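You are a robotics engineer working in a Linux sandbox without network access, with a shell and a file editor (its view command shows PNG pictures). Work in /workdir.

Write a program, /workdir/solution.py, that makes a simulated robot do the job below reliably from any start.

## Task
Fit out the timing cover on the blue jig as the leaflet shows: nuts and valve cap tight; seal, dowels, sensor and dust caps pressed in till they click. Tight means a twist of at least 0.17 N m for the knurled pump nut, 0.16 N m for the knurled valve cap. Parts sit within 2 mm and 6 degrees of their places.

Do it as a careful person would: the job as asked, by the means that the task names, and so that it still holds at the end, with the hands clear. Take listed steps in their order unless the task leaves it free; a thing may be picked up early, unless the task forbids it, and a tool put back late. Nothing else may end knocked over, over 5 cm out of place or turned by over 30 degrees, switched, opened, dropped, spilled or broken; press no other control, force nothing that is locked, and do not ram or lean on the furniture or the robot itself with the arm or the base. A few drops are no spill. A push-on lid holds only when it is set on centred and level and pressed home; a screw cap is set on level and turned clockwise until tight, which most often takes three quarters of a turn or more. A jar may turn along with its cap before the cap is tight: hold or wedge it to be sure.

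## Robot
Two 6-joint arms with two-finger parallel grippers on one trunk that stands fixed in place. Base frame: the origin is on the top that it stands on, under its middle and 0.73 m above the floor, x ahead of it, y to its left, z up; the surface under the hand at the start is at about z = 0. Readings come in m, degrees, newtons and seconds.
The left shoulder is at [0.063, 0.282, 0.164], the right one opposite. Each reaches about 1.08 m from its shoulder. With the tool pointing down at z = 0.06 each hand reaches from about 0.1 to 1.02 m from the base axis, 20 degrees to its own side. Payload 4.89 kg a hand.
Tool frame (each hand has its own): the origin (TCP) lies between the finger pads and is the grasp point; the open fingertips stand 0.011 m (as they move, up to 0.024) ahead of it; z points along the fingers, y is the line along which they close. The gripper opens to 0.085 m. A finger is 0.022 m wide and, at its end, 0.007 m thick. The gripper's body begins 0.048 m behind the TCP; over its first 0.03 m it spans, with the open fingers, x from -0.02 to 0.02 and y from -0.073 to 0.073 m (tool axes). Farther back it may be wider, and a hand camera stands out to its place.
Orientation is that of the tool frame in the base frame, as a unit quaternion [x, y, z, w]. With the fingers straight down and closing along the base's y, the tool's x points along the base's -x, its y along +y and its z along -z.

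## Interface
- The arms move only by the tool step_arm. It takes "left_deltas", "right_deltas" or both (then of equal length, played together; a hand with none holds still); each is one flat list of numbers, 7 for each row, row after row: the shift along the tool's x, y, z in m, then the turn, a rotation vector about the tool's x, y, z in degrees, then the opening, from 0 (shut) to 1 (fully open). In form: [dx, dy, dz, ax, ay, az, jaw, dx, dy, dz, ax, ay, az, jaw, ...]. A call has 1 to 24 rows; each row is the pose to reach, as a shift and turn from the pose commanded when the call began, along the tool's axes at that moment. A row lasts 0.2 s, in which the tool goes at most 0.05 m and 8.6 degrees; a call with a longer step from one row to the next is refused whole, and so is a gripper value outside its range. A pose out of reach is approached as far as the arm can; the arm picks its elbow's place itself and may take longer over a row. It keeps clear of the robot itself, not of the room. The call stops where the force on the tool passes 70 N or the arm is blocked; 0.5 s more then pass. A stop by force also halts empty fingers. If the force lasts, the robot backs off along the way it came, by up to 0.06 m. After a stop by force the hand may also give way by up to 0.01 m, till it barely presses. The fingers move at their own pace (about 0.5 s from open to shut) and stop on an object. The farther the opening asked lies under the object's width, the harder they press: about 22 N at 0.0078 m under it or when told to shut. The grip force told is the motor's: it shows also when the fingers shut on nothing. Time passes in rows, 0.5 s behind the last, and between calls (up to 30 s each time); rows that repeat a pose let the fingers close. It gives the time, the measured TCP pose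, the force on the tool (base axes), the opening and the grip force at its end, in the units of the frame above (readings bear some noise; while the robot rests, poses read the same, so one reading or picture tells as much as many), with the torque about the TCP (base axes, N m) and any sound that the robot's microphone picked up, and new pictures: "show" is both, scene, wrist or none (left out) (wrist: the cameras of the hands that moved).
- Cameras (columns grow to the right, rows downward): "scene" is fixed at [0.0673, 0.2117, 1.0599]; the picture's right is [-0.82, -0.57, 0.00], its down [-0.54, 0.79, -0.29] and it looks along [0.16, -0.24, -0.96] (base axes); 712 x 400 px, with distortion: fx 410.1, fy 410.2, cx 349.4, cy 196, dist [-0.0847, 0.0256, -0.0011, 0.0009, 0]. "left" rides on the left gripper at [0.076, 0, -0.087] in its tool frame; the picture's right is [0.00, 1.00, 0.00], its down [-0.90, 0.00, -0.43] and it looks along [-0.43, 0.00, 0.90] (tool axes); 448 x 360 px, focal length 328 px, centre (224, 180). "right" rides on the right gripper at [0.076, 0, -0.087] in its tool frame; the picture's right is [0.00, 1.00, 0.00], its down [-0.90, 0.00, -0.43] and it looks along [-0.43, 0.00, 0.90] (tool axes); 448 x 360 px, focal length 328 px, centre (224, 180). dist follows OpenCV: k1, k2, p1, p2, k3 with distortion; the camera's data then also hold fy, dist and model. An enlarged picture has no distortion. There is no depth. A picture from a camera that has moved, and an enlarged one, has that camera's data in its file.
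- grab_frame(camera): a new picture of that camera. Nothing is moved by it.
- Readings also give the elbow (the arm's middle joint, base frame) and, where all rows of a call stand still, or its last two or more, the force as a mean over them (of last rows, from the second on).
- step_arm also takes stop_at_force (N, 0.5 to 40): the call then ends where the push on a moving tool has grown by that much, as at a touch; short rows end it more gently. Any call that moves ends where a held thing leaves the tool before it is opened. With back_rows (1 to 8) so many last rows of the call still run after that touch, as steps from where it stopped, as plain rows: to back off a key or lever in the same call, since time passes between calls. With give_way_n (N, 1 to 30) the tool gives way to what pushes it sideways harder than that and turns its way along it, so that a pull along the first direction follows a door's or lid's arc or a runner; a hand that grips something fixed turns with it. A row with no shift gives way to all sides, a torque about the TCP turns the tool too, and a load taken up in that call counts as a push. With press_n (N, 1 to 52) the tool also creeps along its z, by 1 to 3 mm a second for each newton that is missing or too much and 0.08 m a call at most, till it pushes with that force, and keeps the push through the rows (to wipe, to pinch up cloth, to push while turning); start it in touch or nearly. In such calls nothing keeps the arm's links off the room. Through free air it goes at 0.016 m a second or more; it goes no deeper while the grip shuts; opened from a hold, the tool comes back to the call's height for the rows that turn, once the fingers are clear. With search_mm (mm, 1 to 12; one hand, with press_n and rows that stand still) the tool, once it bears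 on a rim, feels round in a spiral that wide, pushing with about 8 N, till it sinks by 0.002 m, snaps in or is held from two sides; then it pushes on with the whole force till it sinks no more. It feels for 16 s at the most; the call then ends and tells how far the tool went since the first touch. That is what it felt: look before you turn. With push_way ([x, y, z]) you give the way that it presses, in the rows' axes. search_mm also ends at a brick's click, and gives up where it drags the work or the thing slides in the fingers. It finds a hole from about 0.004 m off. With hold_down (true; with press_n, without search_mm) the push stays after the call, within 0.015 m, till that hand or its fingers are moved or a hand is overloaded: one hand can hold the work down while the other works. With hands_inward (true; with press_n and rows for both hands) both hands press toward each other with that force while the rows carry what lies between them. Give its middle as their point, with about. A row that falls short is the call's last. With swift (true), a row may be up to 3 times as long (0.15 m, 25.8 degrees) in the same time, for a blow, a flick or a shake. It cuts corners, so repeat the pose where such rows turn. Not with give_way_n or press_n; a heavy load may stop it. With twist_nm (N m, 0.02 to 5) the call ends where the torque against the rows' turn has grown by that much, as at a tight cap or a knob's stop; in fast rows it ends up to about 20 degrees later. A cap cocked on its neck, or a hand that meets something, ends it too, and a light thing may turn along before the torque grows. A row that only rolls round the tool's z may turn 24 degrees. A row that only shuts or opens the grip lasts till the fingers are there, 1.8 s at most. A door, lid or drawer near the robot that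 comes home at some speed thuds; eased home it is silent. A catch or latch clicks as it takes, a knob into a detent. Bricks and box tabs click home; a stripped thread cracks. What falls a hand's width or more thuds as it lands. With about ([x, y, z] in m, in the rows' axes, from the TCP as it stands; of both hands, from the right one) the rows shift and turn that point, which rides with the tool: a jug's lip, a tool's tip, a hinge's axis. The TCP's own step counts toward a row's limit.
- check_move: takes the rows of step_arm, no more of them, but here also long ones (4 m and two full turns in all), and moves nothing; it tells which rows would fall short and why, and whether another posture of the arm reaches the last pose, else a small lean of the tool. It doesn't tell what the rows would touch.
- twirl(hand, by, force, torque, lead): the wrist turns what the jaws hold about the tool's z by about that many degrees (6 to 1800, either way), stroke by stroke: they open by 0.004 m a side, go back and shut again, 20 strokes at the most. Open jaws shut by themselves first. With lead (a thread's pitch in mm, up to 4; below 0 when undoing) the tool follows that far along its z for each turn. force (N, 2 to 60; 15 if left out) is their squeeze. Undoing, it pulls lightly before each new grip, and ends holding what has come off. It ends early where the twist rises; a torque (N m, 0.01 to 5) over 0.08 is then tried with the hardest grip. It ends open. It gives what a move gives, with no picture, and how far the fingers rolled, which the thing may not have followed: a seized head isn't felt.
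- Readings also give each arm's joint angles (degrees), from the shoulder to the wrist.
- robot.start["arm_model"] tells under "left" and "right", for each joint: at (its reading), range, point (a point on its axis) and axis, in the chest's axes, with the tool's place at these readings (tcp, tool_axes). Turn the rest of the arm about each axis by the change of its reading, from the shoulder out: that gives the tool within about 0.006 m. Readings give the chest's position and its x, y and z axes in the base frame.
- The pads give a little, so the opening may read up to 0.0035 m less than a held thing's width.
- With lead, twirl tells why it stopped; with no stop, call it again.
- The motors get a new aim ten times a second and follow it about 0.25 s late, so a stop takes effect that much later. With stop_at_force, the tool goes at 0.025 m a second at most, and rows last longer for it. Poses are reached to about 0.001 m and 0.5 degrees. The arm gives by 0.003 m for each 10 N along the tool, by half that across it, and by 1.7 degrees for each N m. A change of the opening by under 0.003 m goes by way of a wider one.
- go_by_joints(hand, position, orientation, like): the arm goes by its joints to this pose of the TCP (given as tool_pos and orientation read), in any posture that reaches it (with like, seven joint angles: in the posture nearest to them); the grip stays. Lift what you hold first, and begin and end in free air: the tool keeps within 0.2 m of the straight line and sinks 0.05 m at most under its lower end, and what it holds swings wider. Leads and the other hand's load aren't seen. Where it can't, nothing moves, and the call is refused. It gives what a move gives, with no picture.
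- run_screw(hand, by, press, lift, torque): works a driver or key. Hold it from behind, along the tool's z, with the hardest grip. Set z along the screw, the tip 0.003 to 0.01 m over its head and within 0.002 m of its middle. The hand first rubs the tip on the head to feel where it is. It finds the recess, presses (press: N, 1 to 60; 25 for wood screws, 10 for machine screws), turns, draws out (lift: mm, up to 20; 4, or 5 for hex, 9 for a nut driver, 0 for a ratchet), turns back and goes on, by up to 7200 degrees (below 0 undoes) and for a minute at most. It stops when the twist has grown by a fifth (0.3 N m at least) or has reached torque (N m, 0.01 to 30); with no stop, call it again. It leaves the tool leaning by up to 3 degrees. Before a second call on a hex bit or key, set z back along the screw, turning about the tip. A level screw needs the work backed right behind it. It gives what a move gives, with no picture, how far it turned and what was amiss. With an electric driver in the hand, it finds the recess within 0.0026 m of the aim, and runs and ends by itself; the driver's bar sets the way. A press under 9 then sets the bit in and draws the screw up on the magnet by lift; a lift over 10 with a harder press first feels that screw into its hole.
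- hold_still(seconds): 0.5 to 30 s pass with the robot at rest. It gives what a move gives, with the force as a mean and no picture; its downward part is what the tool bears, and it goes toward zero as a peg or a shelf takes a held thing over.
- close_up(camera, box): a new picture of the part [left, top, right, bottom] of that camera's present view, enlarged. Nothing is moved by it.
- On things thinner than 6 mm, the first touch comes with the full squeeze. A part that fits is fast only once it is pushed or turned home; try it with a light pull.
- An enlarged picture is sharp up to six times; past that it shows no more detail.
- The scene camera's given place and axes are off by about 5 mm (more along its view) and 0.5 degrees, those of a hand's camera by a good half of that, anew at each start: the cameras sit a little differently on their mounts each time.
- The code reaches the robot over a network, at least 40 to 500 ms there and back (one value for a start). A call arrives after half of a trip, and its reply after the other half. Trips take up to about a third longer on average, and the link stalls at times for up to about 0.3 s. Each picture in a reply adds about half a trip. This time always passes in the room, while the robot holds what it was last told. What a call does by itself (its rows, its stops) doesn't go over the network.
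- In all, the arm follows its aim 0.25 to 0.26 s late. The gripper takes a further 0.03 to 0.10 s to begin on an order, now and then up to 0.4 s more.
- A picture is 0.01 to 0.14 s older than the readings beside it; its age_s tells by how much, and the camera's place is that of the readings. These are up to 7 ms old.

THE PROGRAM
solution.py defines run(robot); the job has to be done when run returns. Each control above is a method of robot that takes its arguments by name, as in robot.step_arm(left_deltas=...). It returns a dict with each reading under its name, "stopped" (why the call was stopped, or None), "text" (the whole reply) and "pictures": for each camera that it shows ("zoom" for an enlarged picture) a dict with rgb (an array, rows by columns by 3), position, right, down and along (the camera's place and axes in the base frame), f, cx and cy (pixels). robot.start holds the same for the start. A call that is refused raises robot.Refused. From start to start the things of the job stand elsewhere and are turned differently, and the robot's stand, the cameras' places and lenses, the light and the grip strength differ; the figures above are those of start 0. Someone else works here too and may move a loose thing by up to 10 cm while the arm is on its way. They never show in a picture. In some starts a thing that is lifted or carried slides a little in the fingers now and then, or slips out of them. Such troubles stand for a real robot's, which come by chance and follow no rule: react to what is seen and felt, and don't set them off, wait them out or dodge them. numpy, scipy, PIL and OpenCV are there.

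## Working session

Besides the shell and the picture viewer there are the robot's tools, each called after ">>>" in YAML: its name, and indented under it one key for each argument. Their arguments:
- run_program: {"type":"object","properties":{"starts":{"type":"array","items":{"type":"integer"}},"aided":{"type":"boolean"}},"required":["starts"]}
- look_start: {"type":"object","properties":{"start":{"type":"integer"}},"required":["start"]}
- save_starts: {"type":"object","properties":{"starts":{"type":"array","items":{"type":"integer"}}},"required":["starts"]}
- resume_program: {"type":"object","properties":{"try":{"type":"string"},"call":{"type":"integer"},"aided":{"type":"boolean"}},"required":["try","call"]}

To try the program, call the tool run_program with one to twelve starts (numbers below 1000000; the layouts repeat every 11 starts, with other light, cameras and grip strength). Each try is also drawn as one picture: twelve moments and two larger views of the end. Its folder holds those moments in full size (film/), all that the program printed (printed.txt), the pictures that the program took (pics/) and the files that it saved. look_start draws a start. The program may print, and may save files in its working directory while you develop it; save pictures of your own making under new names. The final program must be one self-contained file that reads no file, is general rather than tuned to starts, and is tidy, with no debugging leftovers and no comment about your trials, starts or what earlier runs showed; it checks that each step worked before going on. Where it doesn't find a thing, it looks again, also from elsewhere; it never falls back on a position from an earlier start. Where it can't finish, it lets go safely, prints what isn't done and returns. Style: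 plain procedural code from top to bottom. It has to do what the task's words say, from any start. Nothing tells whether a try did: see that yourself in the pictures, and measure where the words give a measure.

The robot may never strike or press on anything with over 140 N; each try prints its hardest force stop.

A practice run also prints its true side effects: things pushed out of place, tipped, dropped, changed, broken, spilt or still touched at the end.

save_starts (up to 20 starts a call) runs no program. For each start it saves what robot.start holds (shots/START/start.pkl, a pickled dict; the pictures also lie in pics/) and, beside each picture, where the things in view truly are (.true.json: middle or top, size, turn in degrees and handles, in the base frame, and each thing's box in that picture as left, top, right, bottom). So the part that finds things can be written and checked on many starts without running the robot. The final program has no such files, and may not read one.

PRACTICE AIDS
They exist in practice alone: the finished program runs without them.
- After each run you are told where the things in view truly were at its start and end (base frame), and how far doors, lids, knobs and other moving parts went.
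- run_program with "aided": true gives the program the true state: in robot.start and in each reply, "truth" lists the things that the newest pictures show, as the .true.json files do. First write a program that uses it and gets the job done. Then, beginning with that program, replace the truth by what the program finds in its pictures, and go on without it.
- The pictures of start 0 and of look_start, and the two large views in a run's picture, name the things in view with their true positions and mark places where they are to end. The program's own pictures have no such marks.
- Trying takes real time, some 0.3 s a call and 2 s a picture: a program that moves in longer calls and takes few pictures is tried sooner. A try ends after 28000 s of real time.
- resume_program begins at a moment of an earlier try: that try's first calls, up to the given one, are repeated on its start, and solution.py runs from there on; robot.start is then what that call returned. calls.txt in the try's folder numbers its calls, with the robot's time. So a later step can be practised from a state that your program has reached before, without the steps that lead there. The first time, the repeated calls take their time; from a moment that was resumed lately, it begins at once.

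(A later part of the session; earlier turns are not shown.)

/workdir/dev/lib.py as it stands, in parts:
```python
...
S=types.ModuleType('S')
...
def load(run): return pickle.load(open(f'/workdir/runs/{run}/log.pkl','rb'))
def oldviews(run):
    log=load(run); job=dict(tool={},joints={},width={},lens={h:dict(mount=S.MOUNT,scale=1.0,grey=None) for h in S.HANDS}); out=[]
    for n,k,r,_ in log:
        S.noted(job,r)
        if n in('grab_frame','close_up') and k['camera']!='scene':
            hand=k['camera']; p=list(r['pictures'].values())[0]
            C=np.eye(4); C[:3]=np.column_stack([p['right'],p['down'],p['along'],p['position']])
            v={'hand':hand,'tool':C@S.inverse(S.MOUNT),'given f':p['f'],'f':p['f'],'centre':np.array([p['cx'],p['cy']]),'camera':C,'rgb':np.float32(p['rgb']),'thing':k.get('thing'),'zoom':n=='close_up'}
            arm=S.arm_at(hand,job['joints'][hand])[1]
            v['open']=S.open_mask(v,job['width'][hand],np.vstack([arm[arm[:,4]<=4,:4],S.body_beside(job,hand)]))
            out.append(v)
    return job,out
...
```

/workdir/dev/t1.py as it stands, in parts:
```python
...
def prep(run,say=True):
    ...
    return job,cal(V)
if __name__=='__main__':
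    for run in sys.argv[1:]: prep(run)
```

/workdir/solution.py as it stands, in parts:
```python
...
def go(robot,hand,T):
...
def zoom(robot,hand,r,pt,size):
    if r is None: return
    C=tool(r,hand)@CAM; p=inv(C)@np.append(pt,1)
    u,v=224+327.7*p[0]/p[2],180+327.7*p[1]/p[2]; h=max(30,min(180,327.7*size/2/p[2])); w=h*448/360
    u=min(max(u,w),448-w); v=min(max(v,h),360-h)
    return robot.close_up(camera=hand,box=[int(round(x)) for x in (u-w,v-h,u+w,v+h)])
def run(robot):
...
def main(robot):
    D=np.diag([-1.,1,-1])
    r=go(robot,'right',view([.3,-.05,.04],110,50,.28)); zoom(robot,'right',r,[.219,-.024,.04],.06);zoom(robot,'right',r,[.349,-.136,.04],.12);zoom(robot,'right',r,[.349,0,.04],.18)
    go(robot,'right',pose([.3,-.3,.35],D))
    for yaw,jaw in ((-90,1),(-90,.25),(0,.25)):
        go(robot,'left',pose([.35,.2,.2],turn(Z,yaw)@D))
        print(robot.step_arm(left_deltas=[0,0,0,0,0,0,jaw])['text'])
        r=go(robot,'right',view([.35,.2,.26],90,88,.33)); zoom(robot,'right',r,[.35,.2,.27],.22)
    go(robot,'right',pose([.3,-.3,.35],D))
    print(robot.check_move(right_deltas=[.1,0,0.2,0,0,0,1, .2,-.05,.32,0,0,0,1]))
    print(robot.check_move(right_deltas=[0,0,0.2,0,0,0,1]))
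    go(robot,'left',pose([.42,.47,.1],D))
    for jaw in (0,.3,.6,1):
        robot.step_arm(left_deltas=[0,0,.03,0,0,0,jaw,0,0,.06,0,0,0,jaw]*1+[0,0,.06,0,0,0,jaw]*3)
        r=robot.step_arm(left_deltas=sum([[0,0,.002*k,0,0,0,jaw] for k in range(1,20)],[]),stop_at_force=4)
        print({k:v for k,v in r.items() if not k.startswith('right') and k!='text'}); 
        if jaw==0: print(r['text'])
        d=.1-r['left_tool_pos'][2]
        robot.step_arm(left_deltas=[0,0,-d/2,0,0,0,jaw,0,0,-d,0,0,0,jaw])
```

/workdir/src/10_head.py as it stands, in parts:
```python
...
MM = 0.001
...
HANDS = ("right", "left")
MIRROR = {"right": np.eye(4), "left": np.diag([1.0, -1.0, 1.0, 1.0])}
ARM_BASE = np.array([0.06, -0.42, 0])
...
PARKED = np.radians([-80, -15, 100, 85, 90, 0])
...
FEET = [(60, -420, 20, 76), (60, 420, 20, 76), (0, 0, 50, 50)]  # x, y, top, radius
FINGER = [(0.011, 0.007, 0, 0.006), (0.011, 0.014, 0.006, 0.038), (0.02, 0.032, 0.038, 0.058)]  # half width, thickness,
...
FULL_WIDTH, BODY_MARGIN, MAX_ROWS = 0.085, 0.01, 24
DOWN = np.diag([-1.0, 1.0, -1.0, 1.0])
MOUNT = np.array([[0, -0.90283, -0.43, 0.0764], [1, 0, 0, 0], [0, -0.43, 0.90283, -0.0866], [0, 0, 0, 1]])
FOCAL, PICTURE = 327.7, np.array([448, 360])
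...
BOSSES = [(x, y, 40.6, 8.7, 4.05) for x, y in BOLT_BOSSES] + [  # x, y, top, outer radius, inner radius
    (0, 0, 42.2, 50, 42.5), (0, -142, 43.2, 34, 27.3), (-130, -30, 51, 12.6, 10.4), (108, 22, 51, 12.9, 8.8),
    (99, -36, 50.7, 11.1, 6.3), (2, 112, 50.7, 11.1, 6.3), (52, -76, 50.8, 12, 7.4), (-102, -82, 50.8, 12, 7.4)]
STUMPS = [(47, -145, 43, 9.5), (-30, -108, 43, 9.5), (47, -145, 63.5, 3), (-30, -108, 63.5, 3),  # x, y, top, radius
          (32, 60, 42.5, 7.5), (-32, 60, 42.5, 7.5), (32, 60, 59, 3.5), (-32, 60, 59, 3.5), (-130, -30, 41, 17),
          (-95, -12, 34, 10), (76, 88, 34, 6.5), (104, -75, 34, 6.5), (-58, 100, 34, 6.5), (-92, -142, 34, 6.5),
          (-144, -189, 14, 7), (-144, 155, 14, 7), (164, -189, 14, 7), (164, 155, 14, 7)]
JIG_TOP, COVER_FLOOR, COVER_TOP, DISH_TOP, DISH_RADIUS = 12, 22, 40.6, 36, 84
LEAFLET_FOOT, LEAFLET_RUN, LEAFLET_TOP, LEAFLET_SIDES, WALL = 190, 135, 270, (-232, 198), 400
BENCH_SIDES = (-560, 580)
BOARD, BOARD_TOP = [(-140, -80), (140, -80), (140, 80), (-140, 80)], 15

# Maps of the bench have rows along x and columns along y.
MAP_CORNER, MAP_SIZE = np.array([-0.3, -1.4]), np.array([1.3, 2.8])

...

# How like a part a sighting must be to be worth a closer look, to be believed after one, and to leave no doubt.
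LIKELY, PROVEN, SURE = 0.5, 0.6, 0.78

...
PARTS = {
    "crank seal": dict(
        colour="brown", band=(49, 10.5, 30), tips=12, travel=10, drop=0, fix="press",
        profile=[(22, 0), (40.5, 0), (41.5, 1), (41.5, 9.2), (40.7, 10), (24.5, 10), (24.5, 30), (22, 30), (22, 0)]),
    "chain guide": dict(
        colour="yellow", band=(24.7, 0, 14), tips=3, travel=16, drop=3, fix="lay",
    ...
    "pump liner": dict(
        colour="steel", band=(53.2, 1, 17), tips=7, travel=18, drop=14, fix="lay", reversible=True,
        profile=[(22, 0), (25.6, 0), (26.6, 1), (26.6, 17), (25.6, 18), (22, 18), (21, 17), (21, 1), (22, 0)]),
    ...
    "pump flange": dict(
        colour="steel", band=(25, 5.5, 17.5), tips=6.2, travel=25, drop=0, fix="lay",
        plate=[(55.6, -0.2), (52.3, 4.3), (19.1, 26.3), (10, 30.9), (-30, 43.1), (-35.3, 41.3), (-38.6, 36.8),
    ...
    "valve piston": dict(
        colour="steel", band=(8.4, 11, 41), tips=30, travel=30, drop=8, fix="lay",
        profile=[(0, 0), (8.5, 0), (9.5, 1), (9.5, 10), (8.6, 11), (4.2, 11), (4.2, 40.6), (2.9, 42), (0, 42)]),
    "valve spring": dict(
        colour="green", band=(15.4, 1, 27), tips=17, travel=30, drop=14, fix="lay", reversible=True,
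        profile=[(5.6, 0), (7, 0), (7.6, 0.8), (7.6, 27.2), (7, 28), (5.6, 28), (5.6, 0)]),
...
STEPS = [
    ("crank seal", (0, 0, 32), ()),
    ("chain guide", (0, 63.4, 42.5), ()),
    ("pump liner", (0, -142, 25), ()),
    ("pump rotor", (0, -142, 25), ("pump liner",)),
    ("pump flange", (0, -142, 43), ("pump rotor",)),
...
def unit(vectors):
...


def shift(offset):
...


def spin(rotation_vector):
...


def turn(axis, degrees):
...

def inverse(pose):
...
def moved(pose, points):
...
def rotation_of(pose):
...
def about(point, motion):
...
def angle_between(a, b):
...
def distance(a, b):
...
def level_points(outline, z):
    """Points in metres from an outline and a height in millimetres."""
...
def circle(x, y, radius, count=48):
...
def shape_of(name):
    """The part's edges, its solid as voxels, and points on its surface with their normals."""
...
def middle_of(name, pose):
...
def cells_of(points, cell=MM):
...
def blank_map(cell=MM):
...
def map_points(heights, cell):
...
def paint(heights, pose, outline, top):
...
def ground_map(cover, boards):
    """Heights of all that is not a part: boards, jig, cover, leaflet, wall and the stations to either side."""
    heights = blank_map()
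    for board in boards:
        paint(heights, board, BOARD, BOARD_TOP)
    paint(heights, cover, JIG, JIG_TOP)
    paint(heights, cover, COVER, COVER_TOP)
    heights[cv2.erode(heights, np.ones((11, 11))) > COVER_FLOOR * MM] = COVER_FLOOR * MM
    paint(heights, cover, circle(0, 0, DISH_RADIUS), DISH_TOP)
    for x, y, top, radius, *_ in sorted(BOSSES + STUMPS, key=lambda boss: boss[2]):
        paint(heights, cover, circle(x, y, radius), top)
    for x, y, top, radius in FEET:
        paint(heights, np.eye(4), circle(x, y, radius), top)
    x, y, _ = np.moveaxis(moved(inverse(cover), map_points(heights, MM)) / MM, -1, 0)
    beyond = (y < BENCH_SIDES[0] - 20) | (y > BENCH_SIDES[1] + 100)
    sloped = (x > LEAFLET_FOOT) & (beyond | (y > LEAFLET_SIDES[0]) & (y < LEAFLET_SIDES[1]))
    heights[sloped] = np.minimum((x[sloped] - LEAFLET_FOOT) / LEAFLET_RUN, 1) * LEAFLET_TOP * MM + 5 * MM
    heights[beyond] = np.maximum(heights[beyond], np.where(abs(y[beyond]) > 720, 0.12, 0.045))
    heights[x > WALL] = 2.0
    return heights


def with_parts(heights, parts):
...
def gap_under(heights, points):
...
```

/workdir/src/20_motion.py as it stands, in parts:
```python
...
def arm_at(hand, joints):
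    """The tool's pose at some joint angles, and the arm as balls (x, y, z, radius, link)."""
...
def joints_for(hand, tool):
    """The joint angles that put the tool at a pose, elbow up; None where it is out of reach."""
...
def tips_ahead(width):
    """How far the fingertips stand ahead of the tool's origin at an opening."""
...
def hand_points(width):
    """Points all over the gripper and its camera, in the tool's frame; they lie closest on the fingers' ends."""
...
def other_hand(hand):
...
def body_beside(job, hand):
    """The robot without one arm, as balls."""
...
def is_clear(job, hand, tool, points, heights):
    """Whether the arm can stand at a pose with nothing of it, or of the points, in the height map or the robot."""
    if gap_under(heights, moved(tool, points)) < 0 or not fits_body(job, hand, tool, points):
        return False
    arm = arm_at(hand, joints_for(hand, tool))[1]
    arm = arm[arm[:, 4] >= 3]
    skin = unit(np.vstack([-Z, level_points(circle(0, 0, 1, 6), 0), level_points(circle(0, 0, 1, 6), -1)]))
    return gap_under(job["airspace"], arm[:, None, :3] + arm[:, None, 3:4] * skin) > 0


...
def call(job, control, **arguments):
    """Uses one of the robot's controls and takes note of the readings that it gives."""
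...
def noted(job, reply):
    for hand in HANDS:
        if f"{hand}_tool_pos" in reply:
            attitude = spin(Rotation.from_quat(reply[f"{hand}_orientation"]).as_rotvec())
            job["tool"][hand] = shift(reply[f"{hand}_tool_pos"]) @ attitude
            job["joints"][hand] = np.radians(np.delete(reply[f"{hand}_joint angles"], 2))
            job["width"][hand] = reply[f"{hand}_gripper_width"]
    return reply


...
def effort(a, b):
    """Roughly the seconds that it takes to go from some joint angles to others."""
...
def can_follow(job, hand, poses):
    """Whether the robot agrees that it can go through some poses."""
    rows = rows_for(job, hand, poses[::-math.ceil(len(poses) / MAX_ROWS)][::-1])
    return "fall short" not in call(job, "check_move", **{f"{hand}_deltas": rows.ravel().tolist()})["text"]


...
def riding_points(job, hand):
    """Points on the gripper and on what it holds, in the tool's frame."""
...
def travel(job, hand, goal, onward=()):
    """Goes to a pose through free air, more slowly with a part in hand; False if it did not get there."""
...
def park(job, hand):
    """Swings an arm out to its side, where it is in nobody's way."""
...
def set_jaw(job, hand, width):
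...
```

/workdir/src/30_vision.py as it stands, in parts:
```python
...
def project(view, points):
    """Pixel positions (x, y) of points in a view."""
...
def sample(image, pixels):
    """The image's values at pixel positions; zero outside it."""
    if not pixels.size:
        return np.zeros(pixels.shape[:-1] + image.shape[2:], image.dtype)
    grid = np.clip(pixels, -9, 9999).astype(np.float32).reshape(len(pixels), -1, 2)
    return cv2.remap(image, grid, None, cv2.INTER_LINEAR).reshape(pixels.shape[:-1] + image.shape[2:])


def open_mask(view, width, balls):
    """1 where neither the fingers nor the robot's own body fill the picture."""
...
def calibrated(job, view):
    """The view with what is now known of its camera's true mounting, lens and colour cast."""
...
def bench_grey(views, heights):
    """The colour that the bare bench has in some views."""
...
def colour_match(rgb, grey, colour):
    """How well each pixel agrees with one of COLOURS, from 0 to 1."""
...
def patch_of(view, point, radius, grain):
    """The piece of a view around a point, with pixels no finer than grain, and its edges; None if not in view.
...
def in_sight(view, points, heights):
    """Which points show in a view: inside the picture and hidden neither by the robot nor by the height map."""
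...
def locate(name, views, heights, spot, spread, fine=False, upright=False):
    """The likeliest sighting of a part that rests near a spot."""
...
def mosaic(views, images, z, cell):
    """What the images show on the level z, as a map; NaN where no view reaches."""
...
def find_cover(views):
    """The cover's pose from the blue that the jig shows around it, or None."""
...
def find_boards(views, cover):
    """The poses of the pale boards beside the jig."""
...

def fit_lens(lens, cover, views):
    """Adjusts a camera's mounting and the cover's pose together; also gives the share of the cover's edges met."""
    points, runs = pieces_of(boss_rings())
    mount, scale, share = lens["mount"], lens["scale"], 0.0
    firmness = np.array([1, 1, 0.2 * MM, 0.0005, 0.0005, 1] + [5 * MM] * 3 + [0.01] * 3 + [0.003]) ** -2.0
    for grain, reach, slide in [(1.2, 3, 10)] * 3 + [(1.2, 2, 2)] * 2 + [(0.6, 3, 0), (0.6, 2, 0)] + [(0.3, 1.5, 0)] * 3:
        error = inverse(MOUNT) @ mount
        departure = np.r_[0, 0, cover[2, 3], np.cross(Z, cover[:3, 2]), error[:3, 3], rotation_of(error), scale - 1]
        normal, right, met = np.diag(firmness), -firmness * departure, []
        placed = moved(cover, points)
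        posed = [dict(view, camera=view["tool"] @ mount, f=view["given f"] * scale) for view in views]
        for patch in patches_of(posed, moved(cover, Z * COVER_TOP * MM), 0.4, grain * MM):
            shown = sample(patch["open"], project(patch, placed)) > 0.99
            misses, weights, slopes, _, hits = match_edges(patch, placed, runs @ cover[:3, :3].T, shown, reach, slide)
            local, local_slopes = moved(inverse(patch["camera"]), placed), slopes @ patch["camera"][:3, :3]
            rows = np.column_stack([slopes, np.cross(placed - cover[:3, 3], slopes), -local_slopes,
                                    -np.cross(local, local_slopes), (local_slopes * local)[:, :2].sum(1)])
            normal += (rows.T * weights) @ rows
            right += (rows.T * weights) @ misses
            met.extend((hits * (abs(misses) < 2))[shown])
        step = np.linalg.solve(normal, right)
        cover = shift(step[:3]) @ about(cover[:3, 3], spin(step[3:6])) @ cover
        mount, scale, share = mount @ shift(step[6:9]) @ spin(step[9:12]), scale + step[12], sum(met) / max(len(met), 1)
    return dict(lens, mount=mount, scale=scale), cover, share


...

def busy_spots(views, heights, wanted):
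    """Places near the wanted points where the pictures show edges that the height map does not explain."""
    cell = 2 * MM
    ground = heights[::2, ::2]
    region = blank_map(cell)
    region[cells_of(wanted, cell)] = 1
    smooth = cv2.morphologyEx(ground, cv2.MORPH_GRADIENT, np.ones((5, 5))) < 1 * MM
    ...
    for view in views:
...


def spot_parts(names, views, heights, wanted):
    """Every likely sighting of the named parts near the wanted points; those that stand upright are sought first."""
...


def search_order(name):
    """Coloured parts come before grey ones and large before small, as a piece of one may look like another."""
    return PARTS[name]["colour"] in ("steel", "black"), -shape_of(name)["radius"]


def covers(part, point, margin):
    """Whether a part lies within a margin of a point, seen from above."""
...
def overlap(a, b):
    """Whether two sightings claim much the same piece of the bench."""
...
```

View /workdir/pics/a.png

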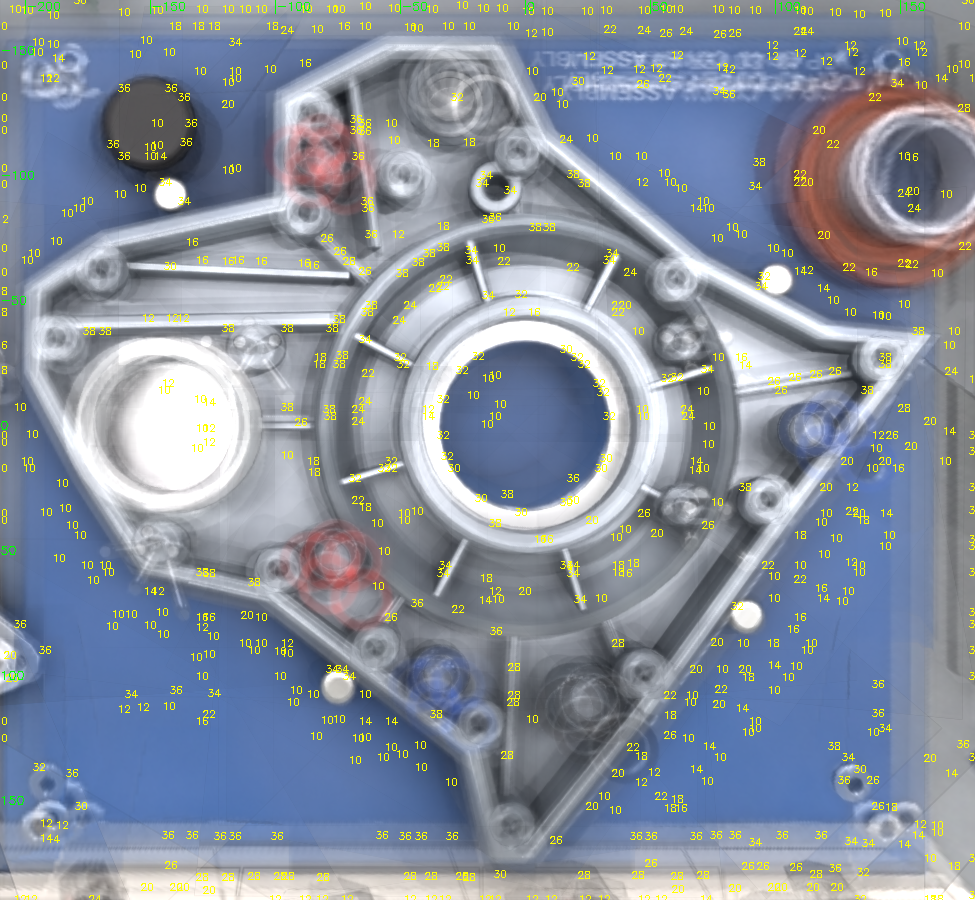

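```bash
cd /workdir && python - <<'EOF'
p='/workdir/src/10_head.py'
s=open(p).read()
s=s.replace('''JIG_TOP, COVER_FLOOR, COVER_TOP, DISH_TOP, DISH_RADIUS = 12, 22, 40.6, 36, 84''','''HOLLOWS = [(0, 0, 32, 42), (0, 0, 12, 33), (0, -142, 25, 27), (-130, -30, 20, 10)]  # x, y, floor, radius
RIBS = [[(-43, -76), (-41, -178)], [(-61, -71), (-64, -160)], [(-71, -60), (-138, -69)], [(85, 5), (150, 3)]]
JIG_TOP, COVER_FLOOR, COVER_TOP, RIB_TOP, DISH_RADIUS = 12, 17, 40.6, 37, 84''')
s=s.replace('''    paint(heights, cover, circle(0, 0, DISH_RADIUS), DISH_TOP)
    for x, y, top, radius, *_ in sorted(BOSSES + STUMPS, key=lambda boss: boss[2]):''','''    for outline in RIBS + [circle(0, 0, DISH_RADIUS)]:
        paint(heights, cover, outline, RIB_TOP)
    for x, y, top, radius, *_ in sorted(BOSSES + STUMPS, key=lambda boss: boss[2]) + HOLLOWS:''')
s=s.replace('(-232, 198), 400','(-235, 201), 390').replace('LEAFLET_TOP * MM + 5 * MM','LEAFLET_TOP * MM + 12 * MM')
s=s.replace('BENCH_SIDES = (-560, 580)','BENCH_SIDES, BENCH_DEPTH = (-525, 560), (-340, 270)')
s=s.replace('tips=7, travel=18, drop=14','tips=9.5, travel=18, drop=12').replace('tips=30, travel=30, drop=8','tips=30, travel=31, drop=8').replace('tips=17, travel=30, drop=14','tips=18, travel=31, drop=14')
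s=s.replace('tips=6.2, travel=25','tips=6.5, travel=26')
open(p,'w').write(s)

p='/workdir/src/20_motion.py'
s=open(p).read()
s=s.replace("arm = arm[arm[:, 4] >= 3]\n","arm = arm[arm[:, 4] >= 3][:-1]\n")
open(p,'w').write(s)

p='/workdir/src/30_vision.py'
s=open(p).read()
a=s.index('def busy_spots'); b=s.index('def search_order')
s=s[:a]+'''def likely_spots(views, heights, wanted):
    """For each colour, the places near the wanted points where a part of it may lie, the most striking first.

    Coloured parts show by their colour; black and steel ones by edges that the height map does not explain.
    """
    cell = 2 * MM
    region = blank_map(cell)
    region[cells_of(wanted, cell)] = 1
    region = cv2.dilate(region, np.ones((21, 21))) > 0
    points = map_points(heights[::2, ::2], cell)
    padded = cv2.dilate(heights, np.ones((11, 11)))
    smooth = (padded == cv2.erode(heights, np.ones((11, 11))))[::2, ::2]
    sums = {colour: np.zeros((2,) + region.shape, np.float32) for colour in {part["colour"] for part in PARTS.values()}}
    for view in views:
        framed = region & (sample(view["open"], project(view, points)) > 0)
        busy = (patch_of(view, moved(view["camera"], 0.4 * Z), 1.0, 0.1 * MM)["marks"] ** 2).sum(2) ** 2
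        busy = sample(busy, project(view, points[framed]))
        bare = smooth[framed] & in_sight(view, points[framed], padded)
        raised = points[framed] + 12 * MM * Z
        rgb, shown = sample(view["rgb"], project(view, raised)), in_sight(view, raised, heights)
        for colour, total in sums.items():
            evidence = (busy, bare) if colour in GREYS else (colour_match(rgb, view["grey"], colour), shown)
            total[:, framed] += evidence[0] * evidence[1], evidence[1]
    spots = {}
    for colour, (total, count) in sums.items():
        heat = cv2.GaussianBlur(total / np.maximum(count, 1), (0, 0), 4)
        peaks = (heat == cv2.dilate(heat, np.ones((15, 15)))) & (heat > 0.05)
        spots[colour] = (points + 12 * MM * Z)[peaks][np.argsort(-heat[peaks])[:50]]
    return spots


def nooks(heights, wanted):
    """The wanted points that lie too close to a step for a grey part there to stand out."""
    steps = cv2.dilate(heights, np.ones((31, 31))) - heights
    return wanted[steps[cells_of(wanted)] > 5 * MM] + 12 * MM * Z


def spot_parts(names, views, heights, wanted, known, mistaken):
    """Likely sightings of the named parts near the wanted points, other than the known parts and past mistakes.

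    Parts that stand upright in the open are sought first, and the rest only while some are missing.
    """
    spots, found = likely_spots(views, heights, wanted), []
    for (upright, hidden), name in itertools.product([(True, False), (False, False), (True, True), (False, True)],
                                                     sorted(set(names), key=search_order)):
        colour = PARTS[name]["colour"]
        if sum(part["name"] == name and part["score"] > PROVEN for part in found) >= names.count(name):
            continue
        for spot in nooks(heights, wanted) if hidden else spots[colour]:
            taken = known + [part for part in found if part["score"] > SURE]
            if any(covers(part, spot, 8 * MM) for part in taken) or not shows_colour(views, heights, spot, colour):
                continue
            part = locate(name, views, heights, spot, 8 * MM + 0.8 * shape_of(name)["radius"], upright=upright)
            twins = [other for other in found if other["name"] == name and overlap(part, other)]
            if (part["score"] > max([LIKELY] + [other["score"] for other in twins])
                    and not any(overlap(part, other) for other in taken)
                    and not any(other["name"] == name and overlap(part, other) for other in mistaken)):
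                found = without(found, twins) + [part]
    return found


def shows_colour(views, heights, spot, colour):
    around = spot + np.vstack([level_points(circle(0, 0, radius, 12), 0) for radius in (3, 8, 14)])
    return any(colour_match(sample(view["rgb"], project(view, around[in_sight(view, around + 15 * MM * Z, heights)])),
                            view["grey"], colour).sum() > 2 for view in views)


def without(parts, unwanted):
    return [part for part in parts if not any(part is other for other in unwanted)]


'''+s[b:]
s=s.replace('in ("steel", "black"), -shape','in GREYS, -shape')
s=s.replace('''    grid = np.clip(pixels, -9, 9999).astype(np.float32).reshape(len(pixels), -1, 2)
    return cv2.remap(image, grid, None, cv2.INTER_LINEAR).reshape(pixels.shape[:-1] + image.shape[2:])''','''    count = pixels.size // 2
    grid = np.zeros((count // 256 + 1, 256, 2), np.float32)
    grid.reshape(-1, 2)[:count] = np.clip(pixels, -9, 9999).reshape(-1, 2)
    values = cv2.remap(image, grid, None, cv2.INTER_LINEAR)
    return values.reshape(grid.size // 2, -1)[:count].reshape(pixels.shape[:-1] + image.shape[2:])''')
s=s.replace('''    if not pixels.size:
        return np.zeros(pixels.shape[:-1] + image.shape[2:], image.dtype)
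''','')
open(p,'w').write(s)
p='/workdir/src/10_head.py'
s=open(p).read()
s=s.replace('''
# How like a part''','''GREYS = ("black", "steel")

# How like a part''')
open(p,'w').write(s)
EOF
cat > src/40_looking.py <<'EOF'


# ------------------------------------------------------------------------------------------------------ looking

def view_from(job, hand, tool, focal=FOCAL, centre=PICTURE / 2):
    """What is known of a hand camera's view at a pose of the tool, short of the picture."""
    view = calibrated(job, {"hand": hand, "tool": tool, "given f": focal, "centre": centre})
    joints = joints_for(hand, tool)
    arm = arm_at(hand, job["joints"][hand] if joints is None else joints)[1]
    return dict(view, open=open_mask(view, job["width"][hand], np.vstack([arm[arm[:, 4] <= 4, :4], body_beside(job, hand)])))


def take_view(job, hand, point=None, radius=None):
    """A picture from a hand's camera: all of its view, or an enlargement of what lies within a radius of a point."""
    if radius is None:
        picture = call(job, "grab_frame", camera=hand)["pictures"][hand]
    else:
        view = view_from(job, hand, job["tool"][hand])
        half = np.clip(FOCAL * radius / moved(inverse(view["camera"]), point)[2] / PICTURE[1], 1 / 12, 1 / 2) * PICTURE
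        middle = np.clip(project(view, point), half, PICTURE - half)
        box = np.rint(np.r_[middle - half, middle + half]).astype(int).tolist()
        picture = call(job, "close_up", camera=hand, box=box)["pictures"]["zoom"]
    camera = np.eye(4)
    camera[:3] = np.column_stack([picture[key] for key in ("right", "down", "along", "position")])
    job["tool"][hand] = shift(camera[:3, 3]) @ spin(rotation_of(camera)) @ inverse(MOUNT)
    view = view_from(job, hand, job["tool"][hand], picture["f"], np.array([picture["cx"], picture["cy"]]))
    return dict(view, rgb=np.float32(picture["rgb"]))


def aimed(point, yaw, pitch, away):
    """The tool's pose when its camera looks at a point from some way away, at a pitch from straight down."""
    attitude = turn(Z, yaw) @ turn(Y, angle_between(MOUNT[:3, 2], Z) - pitch) @ DOWN
    return shift(point - moved(attitude @ MOUNT, away * Z)) @ attitude


def chart(job):
    """Brings the maps up to date: the ground with the fitted parts, and the airspace well above everything."""
    job["fixed"] = with_parts(job["ground"], job["fitted"])
    job["airspace"] = np.maximum(cv2.dilate(with_parts(job["fixed"], job["loose"]), np.ones((25, 25))) + 0.015, 0.07)


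def use(job, hand):
    """Gets the other arm out of the way."""
    park(job, other_hand(hand))
    return hand


def look_at(job, hand, point, radius, earlier):
    """An enlarged view of a point from close by, from another side than the earlier views; None if there is none."""
    around = point + level_points(circle(0, 0, radius / MM / 2, 8), 4)
    points, options = riding_points(job, hand), []
    for yaw, pitch, away in itertools.product(range(0, 360, 20), (-10, 8, 25, 42, 55), (0.2, 0.28)):
        tool = aimed(point, yaw, pitch, away)
        if is_clear(job, hand, tool, points, job["airspace"]):
            apart = min([angle_between((tool @ MOUNT)[:3, 2], point - view["camera"][:3, 3]) for view in earlier] + [42])
            options.append((effort(job["joints"][hand], joints_for(hand, tool)) + 15 * away - 0.25 * apart
                            + 0.02 * abs(pitch - 25), tool))
    options = [(cost - 12 * in_sight(view_from(job, hand, tool), around, job["fixed"]).mean(), tool)
               for cost, tool in sorted(options, key=lambda option: option[0])[:60]]
    for _, tool in sorted(options, key=lambda option: option[0])[:8]:
        if travel(job, hand, tool):
            return take_view(job, hand, point, radius)
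    return None


def nearest_hands(job, point):
    return sorted(job["hands"], key=lambda hand: distance(moved(MIRROR[hand], ARM_BASE), point))


def look_down_on(job, point):
    """A wide view of a point from high above it, or None."""
    hand = use(job, nearest_hands(job, point)[0])
    heading = point - moved(MIRROR[hand], ARM_BASE)
    for pitch in (0, 20):
        if travel(job, hand, aimed(point, math.degrees(math.atan2(heading[1], heading[0])), pitch, 0.5)):
            view = take_view(job, hand)
            job["lens"][hand]["grey"] = bench_grey([view], blank_map())
            return calibrated(job, view)
    return None


def find_jig(job):
    """Sweeps the bench from the middle outward till the cover shows; gives its pose, or None."""
    views = []
    for x, y in itertools.product((0.35, 0.5), (-0.12, 0.12, 0.45, -0.45, 0.8, -0.8)):
        views += filter(None, [look_down_on(job, np.array([x, y, 0]))])
        cover = find_cover(views)
        if cover is not None:
            if distance(cover[:2, 3], (x, y)) > 0.08:
                views += filter(None, [look_down_on(job, cover[:3, 3])])
            return find_cover(views)
    return None


def bench_points(job):
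    """A grid of the places where a part may lie."""
    points = map_points(job["fixed"][::20, ::20], 20 * MM).reshape(-1, 3)
    x, y, z = moved(inverse(job["station"]), points).T / MM
    feet = np.min([np.hypot(*(points[:, :2] / MM - foot[:2]).T) - foot[3] for foot in FEET], 0)
    return points[(BENCH_DEPTH[0] < x) & (x < BENCH_DEPTH[1]) & (BENCH_SIDES[0] < y) & (y < BENCH_SIDES[1])
                  & (feet > 5) & ((x < LEAFLET_FOOT) | (z < BOARD_TOP + 1))]


def sweep(job, hand, wanted, views):
    """Adds wide views from one hand till each wanted point that it can see has been seen from two sides."""
    targets, options = wanted + 10 * MM * Z, []
    set_jaw(job, use(job, hand), FULL_WIDTH)
    for spot, yaw, pitch in itertools.product(np.unique(np.rint(wanted[:, :2] / 0.1), axis=0) * 0.1,
                                              range(0, 360, 45), (5, 30)):
        tool = aimed(np.r_[spot, 0], yaw, pitch, 0.33)
        if is_clear(job, hand, tool, riding_points(job, hand), job["airspace"]):
            options.append((tool, joints_for(hand, tool), sight_lines(job, view_from(job, hand, tool), targets)))
    lines = [sight_lines(job, view, targets) for view in views] + [0 * targets]
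    while options:
        cosines = np.einsum("anc,bnc->nab", lines, lines)
        unseen, settled = ~cosines.any((1, 2)), ((cosines != 0) & (cosines < 0.95)).any((1, 2))
        mean = unit(np.sum(lines, 0))
        gains = np.array([line.any(1) @ (unseen + 0.4 * (~settled & ((line * mean).sum(1) < 0.94)))
                          for *_, line in options])
        if gains.max() < 4:
            break
        tool, *_ = options.pop((gains / [3 + effort(job["joints"][hand], option[1]) for option in options]).argmax())
        if travel(job, hand, tool):
            views.append(take_view(job, hand))
            lines.append(sight_lines(job, views[-1], targets))


def sight_lines(job, view, points):
    """The direction from which a view shows each point well; zero where it does not."""
    lines = points - view["camera"][:3, 3]
    framed = (abs(project(view, points) - PICTURE / 2) < PICTURE / 2 - 18).all(1)
    good = framed & in_sight(view, points, job["fixed"]) & (np.linalg.norm(lines, axis=1) < 0.45)
    return unit(lines) * good[:, None]


def calibrate(job, hand, views):
    """Finds how a hand's camera sits, and where the cover is for that arm, from views all round the cover."""
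    cover, views = job["station"], [view for view in views if view["hand"] == hand]
    for _ in range(2):
        for x, y, roll, pitch in CALIBRATION_VIEWS:
            tools = [aimed(moved(cover, level_points([(x, y)], COVER_TOP)[0]), yaw, pitch, 0.2) for yaw in range(0, 360, 15)]
            tools = [tool for tool in tools if is_clear(job, hand, tool, riding_points(job, hand), job["airspace"])]
            tools.sort(key=lambda tool: abs(joints_for(hand, tool)[5] - math.radians(roll)))
            if any(travel(job, hand, tool) for tool in tools[:3]):
                views.append(take_view(job, hand))
        job["lens"][hand]["grey"] = bench_grey(views, job["fixed"])
        lens, cover, share = fit_lens(job["lens"][hand], cover, [calibrated(job, view) for view in views])
        if share > 0.55:
            job["lens"][hand], job["cover"][hand] = lens, cover
            break
    return views


def survey(job, wanted):
    """Looks over some points of the bench, each with the nearer hand, and notes the boards and loose parts there."""
    views = []
    for hand in sorted(job["hands"], key=lambda hand: -effort(job["joints"][hand], PARKED)):
        own = wanted[[nearest_hands(job, point)[0] == hand for point in wanted]]
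        if len(own):
            sweep(job, hand, own, views)
        if hand not in job["cover"]:
            views = [view for view in views if view["hand"] != hand] + calibrate(job, use(job, hand), views)
    job["hands"] = list(job["cover"])
    views = [calibrated(job, view) for view in views]
    if job["boards"] is None and job["hands"]:
        job["station"] = job["cover"][nearest_hands(job, job["station"][:3, 3])[0]]
        job["boards"] = find_boards(views, job["station"])
        job["ground"] = ground_map(job["station"], job["boards"])
    job["loose"] = [part for part in job["loose"] if cdist([part["pose"][:2, 3]], wanted[:, :2]).min() > 0.02]
    chart(job)
    names = [name for name, *_ in STEPS]
    for part in job["fitted"] + [part for part in job["loose"] if part["score"] > PROVEN]:
        if part["name"] in names:
            names.remove(part["name"])
    job["loose"] += spot_parts(names, views, job["fixed"], wanted, job["loose"], job["mistaken"] + job["fitted"])
    chart(job)


def inspect(job, hand, sighting):
    """Looks closely at a sighting and replaces it with what is there; None if that is no such part."""
    name, spot = sighting["name"], middle_of(sighting["name"], sighting["pose"])
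    radius, views, part = shape_of(name)["radius"], [], dict(score=0)
    job["jaw"][use(job, hand)] = FULL_WIDTH
    for count in range(3):
        views += filter(None, [look_at(job, hand, spot, radius + 14 * MM, views)])
        if count and len(views) > 1:
            part = dict(locate(name, views, job["fixed"], spot, 14 * MM, fine=True), hand=hand, views=views)
            if not LIKELY - 0.1 < part["score"] < SURE:
                break
    proven = part["score"] > PROVEN
    gone = [sighting] + [other for other in job["loose"] if proven and overlap(part, other)]
    job["loose"] = without(job["loose"], gone) + [part] * proven
    job["mistaken"] += [sighting] * (not proven and sighting["score"] < SURE)
    chart(job)
    return part if proven else None


def find(job, name):
    """A loose part of a kind, seen from close by; where it is gone, looks around that place and then everywhere."""
    for reach in (0, 0.14, 2.0):
        wanted = bench_points(job)
        wanted = wanted[np.linalg.norm((wanted - job["last seen"].get(name, 0.9 * X))[:, :2], axis=1) < reach]
        if len(wanted):
            survey(job, wanted)
        for sighting in sorted(job["loose"], key=lambda part: -part["score"]):
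            if sighting["name"] == name:
                part = inspect(job, nearest_hands(job, sighting["pose"][:3, 3])[0], sighting)
                if part:
                    return part
                if sighting["score"] > PROVEN:
                    job["last seen"][name] = sighting["pose"][:3, 3]
    return None
EOF
cat > src/50_planning.py <<'EOF'


# ----------------------------------------------------------------------------------------------------- planning

@functools.cache
def grips_of(name):
    """The ways to hold a part, the best first; each has the tool's pose in the part's frame.

    The fingers always close across the part's axis. At a pitch of 0 they point along it, from the top.
    """
    part, shape = PARTS[name], shape_of(name)
    width, low, high = np.array(part["band"]) * MM
    band, usual = np.linspace(low, high, 50)[:, None] * Z, (low + high) / 2 - part["tips"] * MM
    grips = []
    for pitch, aside, deeper in itertools.product(range(-165, 181, 15), (0, 4, -4, 8, -8), np.arange(-15, 19, 1.5)):
        tips = shift((low + high) / 2 * Z) @ turn(Y, pitch) @ DOWN @ shift((aside * MM, 0, usual + deeper * MM))
        x, _, z = moved(inverse(tips), band).T
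        contact = ((abs(x) < FINGER[0][0]) & (z < 0)).mean() * (high - low) / MM
        x, y, z = moved(inverse(tips), shape["surface"][:3000]).T
        fouled = ((abs(x) < FINGER[0][0] + MM) & (z < MM) & (abs(y) > width / 2 + 0.7 * MM)).any()
        if contact > 2 and not fouled and z.min() > -FINGER[2][2] and (pitch or deeper <= 0):
            cost = 0.3 * max(9 - contact, 0) ** 2 + 0.15 * abs(deeper) + 0.4 * abs(aside) + 0.2 * abs(pitch) + 8 * bool(pitch)
            grips.append(dict(tool=tips @ shift(-tips_ahead(width) * Z), pitch=pitch, contact=contact, cost=cost))
    return sorted(grips, key=lambda grip: grip["cost"])


def cramping(maps, points):
    """The cost of how near some points come to anything; infinite where they touch."""
    return next((cost for cost, heights in maps if gap_under(heights, points) > 0.7 * MM), math.inf)


def stances(job, hand, name, frame, grip, maps):
    """The turns about a frame's z at which the hand can reach in with a grip (the tool's pose in that frame)."""
    width, found = PARTS[name]["band"][0] * MM, {}
    shut = hand_points(round(width, 3))
    for azimuth in PARTS[name].get("azimuths", range(0, 360, 10)):
        tool = frame @ turn(Z, azimuth) @ grip
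        lean = angle_between(tool[:3, 2], -Z)
        if lean > 56 or cramping(maps[-1:], moved(tool, shut)) == math.inf:
            continue
        costs = {}
        for opening, cost in ((width + 14 * MM, 0), (width + 5 * MM, 3)):
            points = hand_points(round(opening, 3))
            swept = np.vstack([shut] + [points - back * Z for back in (0, 0.01, 0.025, 0.045)])
            costs[opening] = cost + cramping(maps, moved(tool, swept)) + 0.1 * lean
        opening = min(costs, key=costs.get)
        points = hand_points(round(opening, 3))
        if costs[opening] < math.inf and is_clear(job, hand, tool, points, maps[-1][1]):
            found[azimuth] = dict(tool=tool, joints=joints_for(hand, tool), opening=opening, cost=costs[opening])
    return found


def free_spots(job, hand, name, near):
    """A few bare places on the bench, handy for a hand, where a part can be put down."""
    size = 2 * int(shape_of(name)["radius"] / MM + 25) + 1
    heights = cv2.dilate(with_parts(job["fixed"], job["loose"]), np.ones((size, size)))
    points = bench_points(job)
    reach = np.linalg.norm(points - moved(MIRROR[hand], ARM_BASE), axis=1)
    points = points[(heights[cells_of(points)] == 0) & (reach > 0.33) & (reach < 0.65) & (abs(points[:, 0] - 0.36) < 0.22)]
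    spots = []
    for point in sorted(points, key=lambda point: distance(point, near)):
        if len(spots) < 3 and all(distance(point, spot) > 0.08 for spot in spots):
            spots.append(point)
    return spots


def seat_stances(job, hand, name, seat, grip, maps):
    """The stances in which a grip brings a part to its seat, or as near above it as the part may be let go."""
    for drop in range(0, PARTS[name]["drop"] + 1):
        found = stances(job, hand, name, shift(drop * MM * Z) @ seat, grip["tool"], maps)
        if PARTS[name]["fix"] == "screw":
            found = {azimuth: stance for azimuth, stance in found.items()
                     if all((azimuth - more) % 360 in found for more in range(10, 70, 10))}
        if found:
            return {azimuth: dict(stance, drop=drop * MM) for azimuth, stance in found.items()}
    return {}


def bench_stances(job, hand, name, spots, grip, maps):
    """The stances in which a grip puts a part down upright or, if that takes too much lean, on its side."""
    attitude = turn(Y, -90 * np.sign(grip["pitch"]) * (abs(grip["pitch"]) > 50))
    points = moved(attitude, shape_of(name)["surface"])
    resting = shift(-np.r_[points[:, :2].mean(0), points[:, 2].min()]) @ attitude
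    for spot in spots:
        found = stances(job, hand, name, shift(spot), resting @ grip["tool"], maps)
        if found:
            return found
    return {}


def plans_for(job, part, place):
    """Ways to take a part and put it in its place on the cover or, failing that or a place, on the bench; best first."""
    name, plans = part["name"], []
    heights = with_parts(job["fixed"], without(job["loose"], [part]))
    maps = [(cost, cv2.dilate(heights, cv2.getStructuringElement(cv2.MORPH_ELLIPSE, (2 * room + 1,) * 2)))
            for room, cost in ((5, 0), (3, 2), (2, 5), (1, 12))]
    flips = (0, 180) if PARTS[name].get("reversible") else (0,)
    spots = {hand: free_spots(job, hand, name, part["pose"][:3, 3]) for hand in job["hands"]}
    for grip, hand, flip in itertools.product(grips_of(name), job["hands"], flips):
        if plans and grip["cost"] > min(plan["cost"] for plan in plans):
            break
        pose = part["pose"] @ about(shape_of(name)["middle"], turn(Y, flip))
        takes = stances(job, hand, name, pose, grip["tool"], maps)
        puts = seat_stances(job, hand, name, seat_of(job, hand, place), grip, maps) if takes and place else {}
        cost, repeat = grip["cost"] + 6 * (hand != part["hand"]), PARTS[name].get("repeat", 10)
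        if takes and not puts and (abs(grip["pitch"]) < 50 or pose[2, 2] < -0.5):
            puts = bench_stances(job, hand, name, spots[hand], grip, maps)
            cost, repeat = cost + 15, 10
        for azimuth, take in takes.items():
            options = [(put["cost"] + 0.5 * effort(take["joints"], put["joints"]), turned)
                       for turned, put in puts.items() if (turned - azimuth) % repeat == 0]
            if options:
                total = cost + take["cost"] + min(options)[0] + 0.3 * effort(job["joints"][hand], take["joints"])
                plans.append(dict(hand=hand, grip=grip, take=take, put=puts[min(options)[1]], cost=total,
                                  held=inverse(take["tool"]) @ pose))
    return sorted(plans, key=lambda plan: plan["cost"])


def seat_of(job, hand, place):
    return job["cover"][hand] @ shift(np.array(place) * MM)
EOF
cat > src/60_job.py <<'EOF'


# ------------------------------------------------------------------------------------------------------ the job

def new_job(robot):
    """Everything that the program knows, as it is at the start."""
    job = {"robot": robot, "hands": list(HANDS), "tool": {}, "joints": {}, "width": {},
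           "jaw": dict.fromkeys(HANDS, FULL_WIDTH), "held": dict.fromkeys(HANDS),
           "lens": {hand: dict(mount=MOUNT, scale=1.0, grey=None) for hand in HANDS}, "cover": {}, "boards": None,
           "loose": [], "fitted": [], "mistaken": [], "last seen": {}, "airspace": blank_map() + 0.3}
    noted(job, robot.start)
    return job


def run(robot):
    job = new_job(robot)
    job["station"] = find_jig(job)
    job["hands"] = [hand for hand in HANDS if distance(moved(MIRROR[hand], ARM_BASE), job["station"][:3, 3]) < 0.8]
    job["ground"] = ground_map(job["station"], [])
    chart(job)
    survey(job, bench_points(job))
    for sighting in list(job["loose"]):
        inspect(job, nearest_hands(job, sighting["pose"][:3, 3])[0], sighting)
EOF
python - <<'EOF'
p='/workdir/src/10_head.py'
s=open(p).read()
s=s.replace('''
# Maps of the bench''','''CALIBRATION_VIEWS = [(70, -20, -130, 25), (-70, -40, -50, 42), (10, -100, 20, 25), (0, 50, 70, 42),  # x, y, roll, pitch
                     (-50, -70, 140, 25)]

# Maps of the bench''')
open(p,'w').write(s)
EOF
cat > dev/trace.py <<'EOF'


# ---- development only: records calls and traces functions
import pickle as _pk, time as _tm, traceback as _tb
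_LOG=[]; _TXT=[]; _JOB={}; _T=[0.0]
def _fmt(v):
    if isinstance(v,dict) and 'name' in v and 'pose' in v:
        return f"<{v['name']} {v.get('score',0):.2f} {np.round(middle_of(v['name'],v['pose'])*1000,1).tolist()} T{angle_between(v['pose'][:3,2],Z):.1f}>"
    if isinstance(v,dict) and 'take' in v:
        return f"<plan {v['hand']} pitch{v['grip']['pitch']} contact{v['grip']['contact']:.1f} cost{v['cost']:.1f} take{v['take']['cost']:.1f} put{v['put']['cost']:.1f} drop{v['put'].get('drop')}>"
    if isinstance(v,dict): return '<view>' if 'camera' in v else '{}'
    if isinstance(v,np.ndarray): return str(np.round(np.r_[v[:3,3]*1000,angle_between(v[:3,2],Z)],1).tolist()) if v.shape==(4,4) else str(np.round(v,4).tolist()) if v.size<7 else f'a{v.shape}'
    if isinstance(v,(list,tuple)):
        n=2 if v and isinstance(v[0],dict) and 'name' not in v[0] else 25
        return '['+', '.join(_fmt(x) for x in v[:n])+(f' ..{len(v)}' if len(v)>n else '')+']'
    if isinstance(v,(float,np.floating)): return f'{v:.4f}'
    return str(v)
def _say(*a): _TXT.append(f"[{len(_LOG)-1} {_T[0]:.0f}s] "+' '.join(_fmt(x) for x in a))
def _light(v):
    if isinstance(v,dict): return {k:_light(x) for k,x in v.items() if k not in('robot','airspace','ground','fixed','views','rgb','open')}
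    if isinstance(v,(list,tuple)): return type(v)(_light(x) for x in v[:40])
    return v
_EV=[]
def _trace(name):
    f=globals()[name]
    def g(*a,**k):
        n=len(_LOG); t=_tm.process_time(); before=_light(_JOB.get('job',{}))
        if name in _ENTER: _say('>>',name,*[x for x in a if x is not _JOB.get('job')])
        r=f(*a,**k)
        if name=='new_job': _JOB['job']=r; return r
        _say(name,*[x for x in a if x is not _JOB.get('job') and name not in('spot_parts','fit_lens')],'->',r,f'(from {n}, cpu {_tm.process_time()-t:.1f})')
        _EV.append((name,n,len(_LOG),before,_light([x for x in a if x is not _JOB.get('job') and not(isinstance(x,np.ndarray) and x.size>1e5)]),_light(r)))
        return r
    globals()[name]=g
class _Rec:
    def __init__(s,robot): s.r=robot; s.start=robot.start; s.Refused=robot.Refused; _LOG.append(('start',{},robot.start,0))
    def __getattr__(s,n):
        f=getattr(s.r,n)
        def g(**k):
            t=_tm.time()
            try: r=f(**k)
            except s.Refused as e:
                _LOG.append((n,k,{'text':'REFUSED '+str(e),'stopped':None},0)); _say('REFUSED',n,str(e)); raise
            _LOG.append((n,k,r,_tm.time()-t)); _T[0]=r.get('t',_T[0])
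            if n=='check_move' and 'fall short' in r['text']: _say('   check:',r['text'][:170])
            elif n not in('check_move','grab_frame','close_up'):
                extra=[l for l in r['text'].split('\n') if not l.startswith(('t:','left_','right_','chest','left joints','right joints'))]
                hand=k.get('hand') or ('left' if 'left_deltas' in k else 'right')
                opts={a:b for a,b in k.items() if 'deltas' not in a and a!='swift'}
                if extra or opts: _say('  ',n,str(opts)[:90],np.array(r[hand+'_tool_pos']),'F',np.array(r[hand+'_contact_force']),'Tz',r[hand+'_torque'][2],'w',r[hand+'_gripper_width'],' | '.join(extra).replace("the force on the tool changed by as much as was asked; the commanded pose now lies on the row's line, as far along as the tool got",'touch')[:330])
            return r
        return g
_ENTER=('fit_step',)
for _n in 'new_job find_jig fit_lens find_boards spot_parts inspect plans_for pick_up check_hold set_in put_down press_home screw_home is_seated fit_step'.split():
    if _n in globals(): _trace(_n)
_run=run
def run(robot):
    try: (globals().get('_dev') or _run)(_Rec(robot))
    except Exception: _say(_tb.format_exc()); print(_tb.format_exc()[-700:])
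    finally:
        _pk.dump(_LOG,open('log.pkl','wb')); _pk.dump(_EV,open('events.pkl','wb')); open('trace.txt','w').write('\n'.join(_TXT)+'\n')
EOF
cat > build.sh <<'EOF'
#!/bin/sh
# build.sh [dev [extra.py]] : joins src into solution.py
cd /workdir
cat src/[0-9]*.py > solution.py
[ "$1" = dev ] && cat dev/trace.py $2 >> solution.py
python -c "import ast;ast.parse(open('solution.py').read())" && wc -l solution.py
EOF
chmod +x build.sh
cat > dev/fake.py <<'EOF'
"""A kinematic stand-in for the robot: pictures are warped from a recorded mosaic. Catches coding errors only."""
from t1 import *
from scipy.spatial.transform import Rotation
class Fake:
    class Refused(Exception): pass
    def __init__(s,run):
        job,V=prep(run,False); V=[v for v in V if not v['zoom'] and v['camera'][2,3]>.35]
        P=S.map_points(job['ground'].clip(0,.05),MM); best=np.zeros(P.shape[:2]); s.tex=np.full(P.shape,100,np.float32)
        for v in V:
            px=S.project(v,P); w=S.sample(v['open'],px)/np.linalg.norm(P-v['camera'][:3,3],axis=2); m=w>best; best[m]=w[m]; s.tex[m]=S.sample(v['rgb'],px)[m]
        s.start=load(run)[0][2]; j=dict(tool={},joints={},width={}); S.noted(j,s.start); s.tool=j['tool']; s.w=j['width']; s.t=0; s.n=0
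    def reply(s):
        r=dict(stopped=None,text='t: 0',t=s.t)
        for h in S.HANDS:
            T=s.tool[h]; r.update({h+'_tool_pos':T[:3,3],h+'_orientation':Rotation.from_matrix(T[:3,:3]).as_quat(),h+'_joint angles':np.insert(np.degrees(S.joints_for(h,T)),2,0),h+'_gripper_width':s.w[h],h+'_contact_force':[0,0,0],h+'_torque':[0,0,0]})
        return r
    def step_arm(s,swift=False,**k):
        for h in S.HANDS:
            if h+'_deltas' in k:
                R=np.reshape(k[h+'_deltas'],(-1,7)); d=np.diff(np.vstack([np.zeros(7),R]),axis=0); m=3 if swift else 1
                assert len(R)<=24 and np.linalg.norm(d[:,:3],axis=1).max()<=.05*m and np.linalg.norm(d[:,3:6],axis=1).max()<=8.6*m,d
                s.tool[h]=s.tool[h]@S.shift(R[-1,:3])@S.spin(np.radians(R[-1,3:6])); s.w[h]=R[-1,6]*.085; s.t+=.2*len(R)+.5
        return s.reply()
    def check_move(s,**k): return dict(text='ok')
    def pic(s,h,f,c):
        C=s.tool[h]@S.MOUNT; u=np.dstack(np.meshgrid(np.arange(448),np.arange(360)))+.5
        ray=np.dstack([(u-c)/f,np.ones((360,448))])@C[:3,:3].T; P=C[:3,3]+ray*((.041-C[2,3])/np.minimum(ray[...,2:],-.01)); s.n+=1
        return dict(rgb=np.uint8(S.sample(s.tex,((P[...,:2]-S.MAP_CORNER)/MM)[...,::-1])),f=f,cx=c[0],cy=c[1],right=C[:3,0],down=C[:3,1],along=C[:3,2],position=C[:3,3])
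    def grab_frame(s,camera): return dict(pictures={camera:s.pic(camera,S.FOCAL,S.PICTURE/2)},text='')
    def close_up(s,camera,box):
        k=448/(box[2]-box[0]); return dict(pictures={'zoom':s.pic(camera,S.FOCAL*k,(S.PICTURE/2-box[:2])*k)},text='')
if __name__=='__main__':
    import os; r=Fake(sys.argv[1]); os.makedirs('/tmp/fake',exist_ok=True); os.chdir('/tmp/fake')
    G={}; exec(compile(open('/workdir/solution.py').read(),'/workdir/solution.py','exec'),G); t=time.time(); G['run'](r); print('sim',r.t,'pics',r.n,'cpu',time.time()-t)
EOF
./build.sh dev && cd dev && timeout 560 python fake.py 004_start3; cut -c1-250 /tmp/fake/trace.txt | head -30
```

```text
1522 solution.pycut: /tmp/fake/trace.txt: No such file or directory
```

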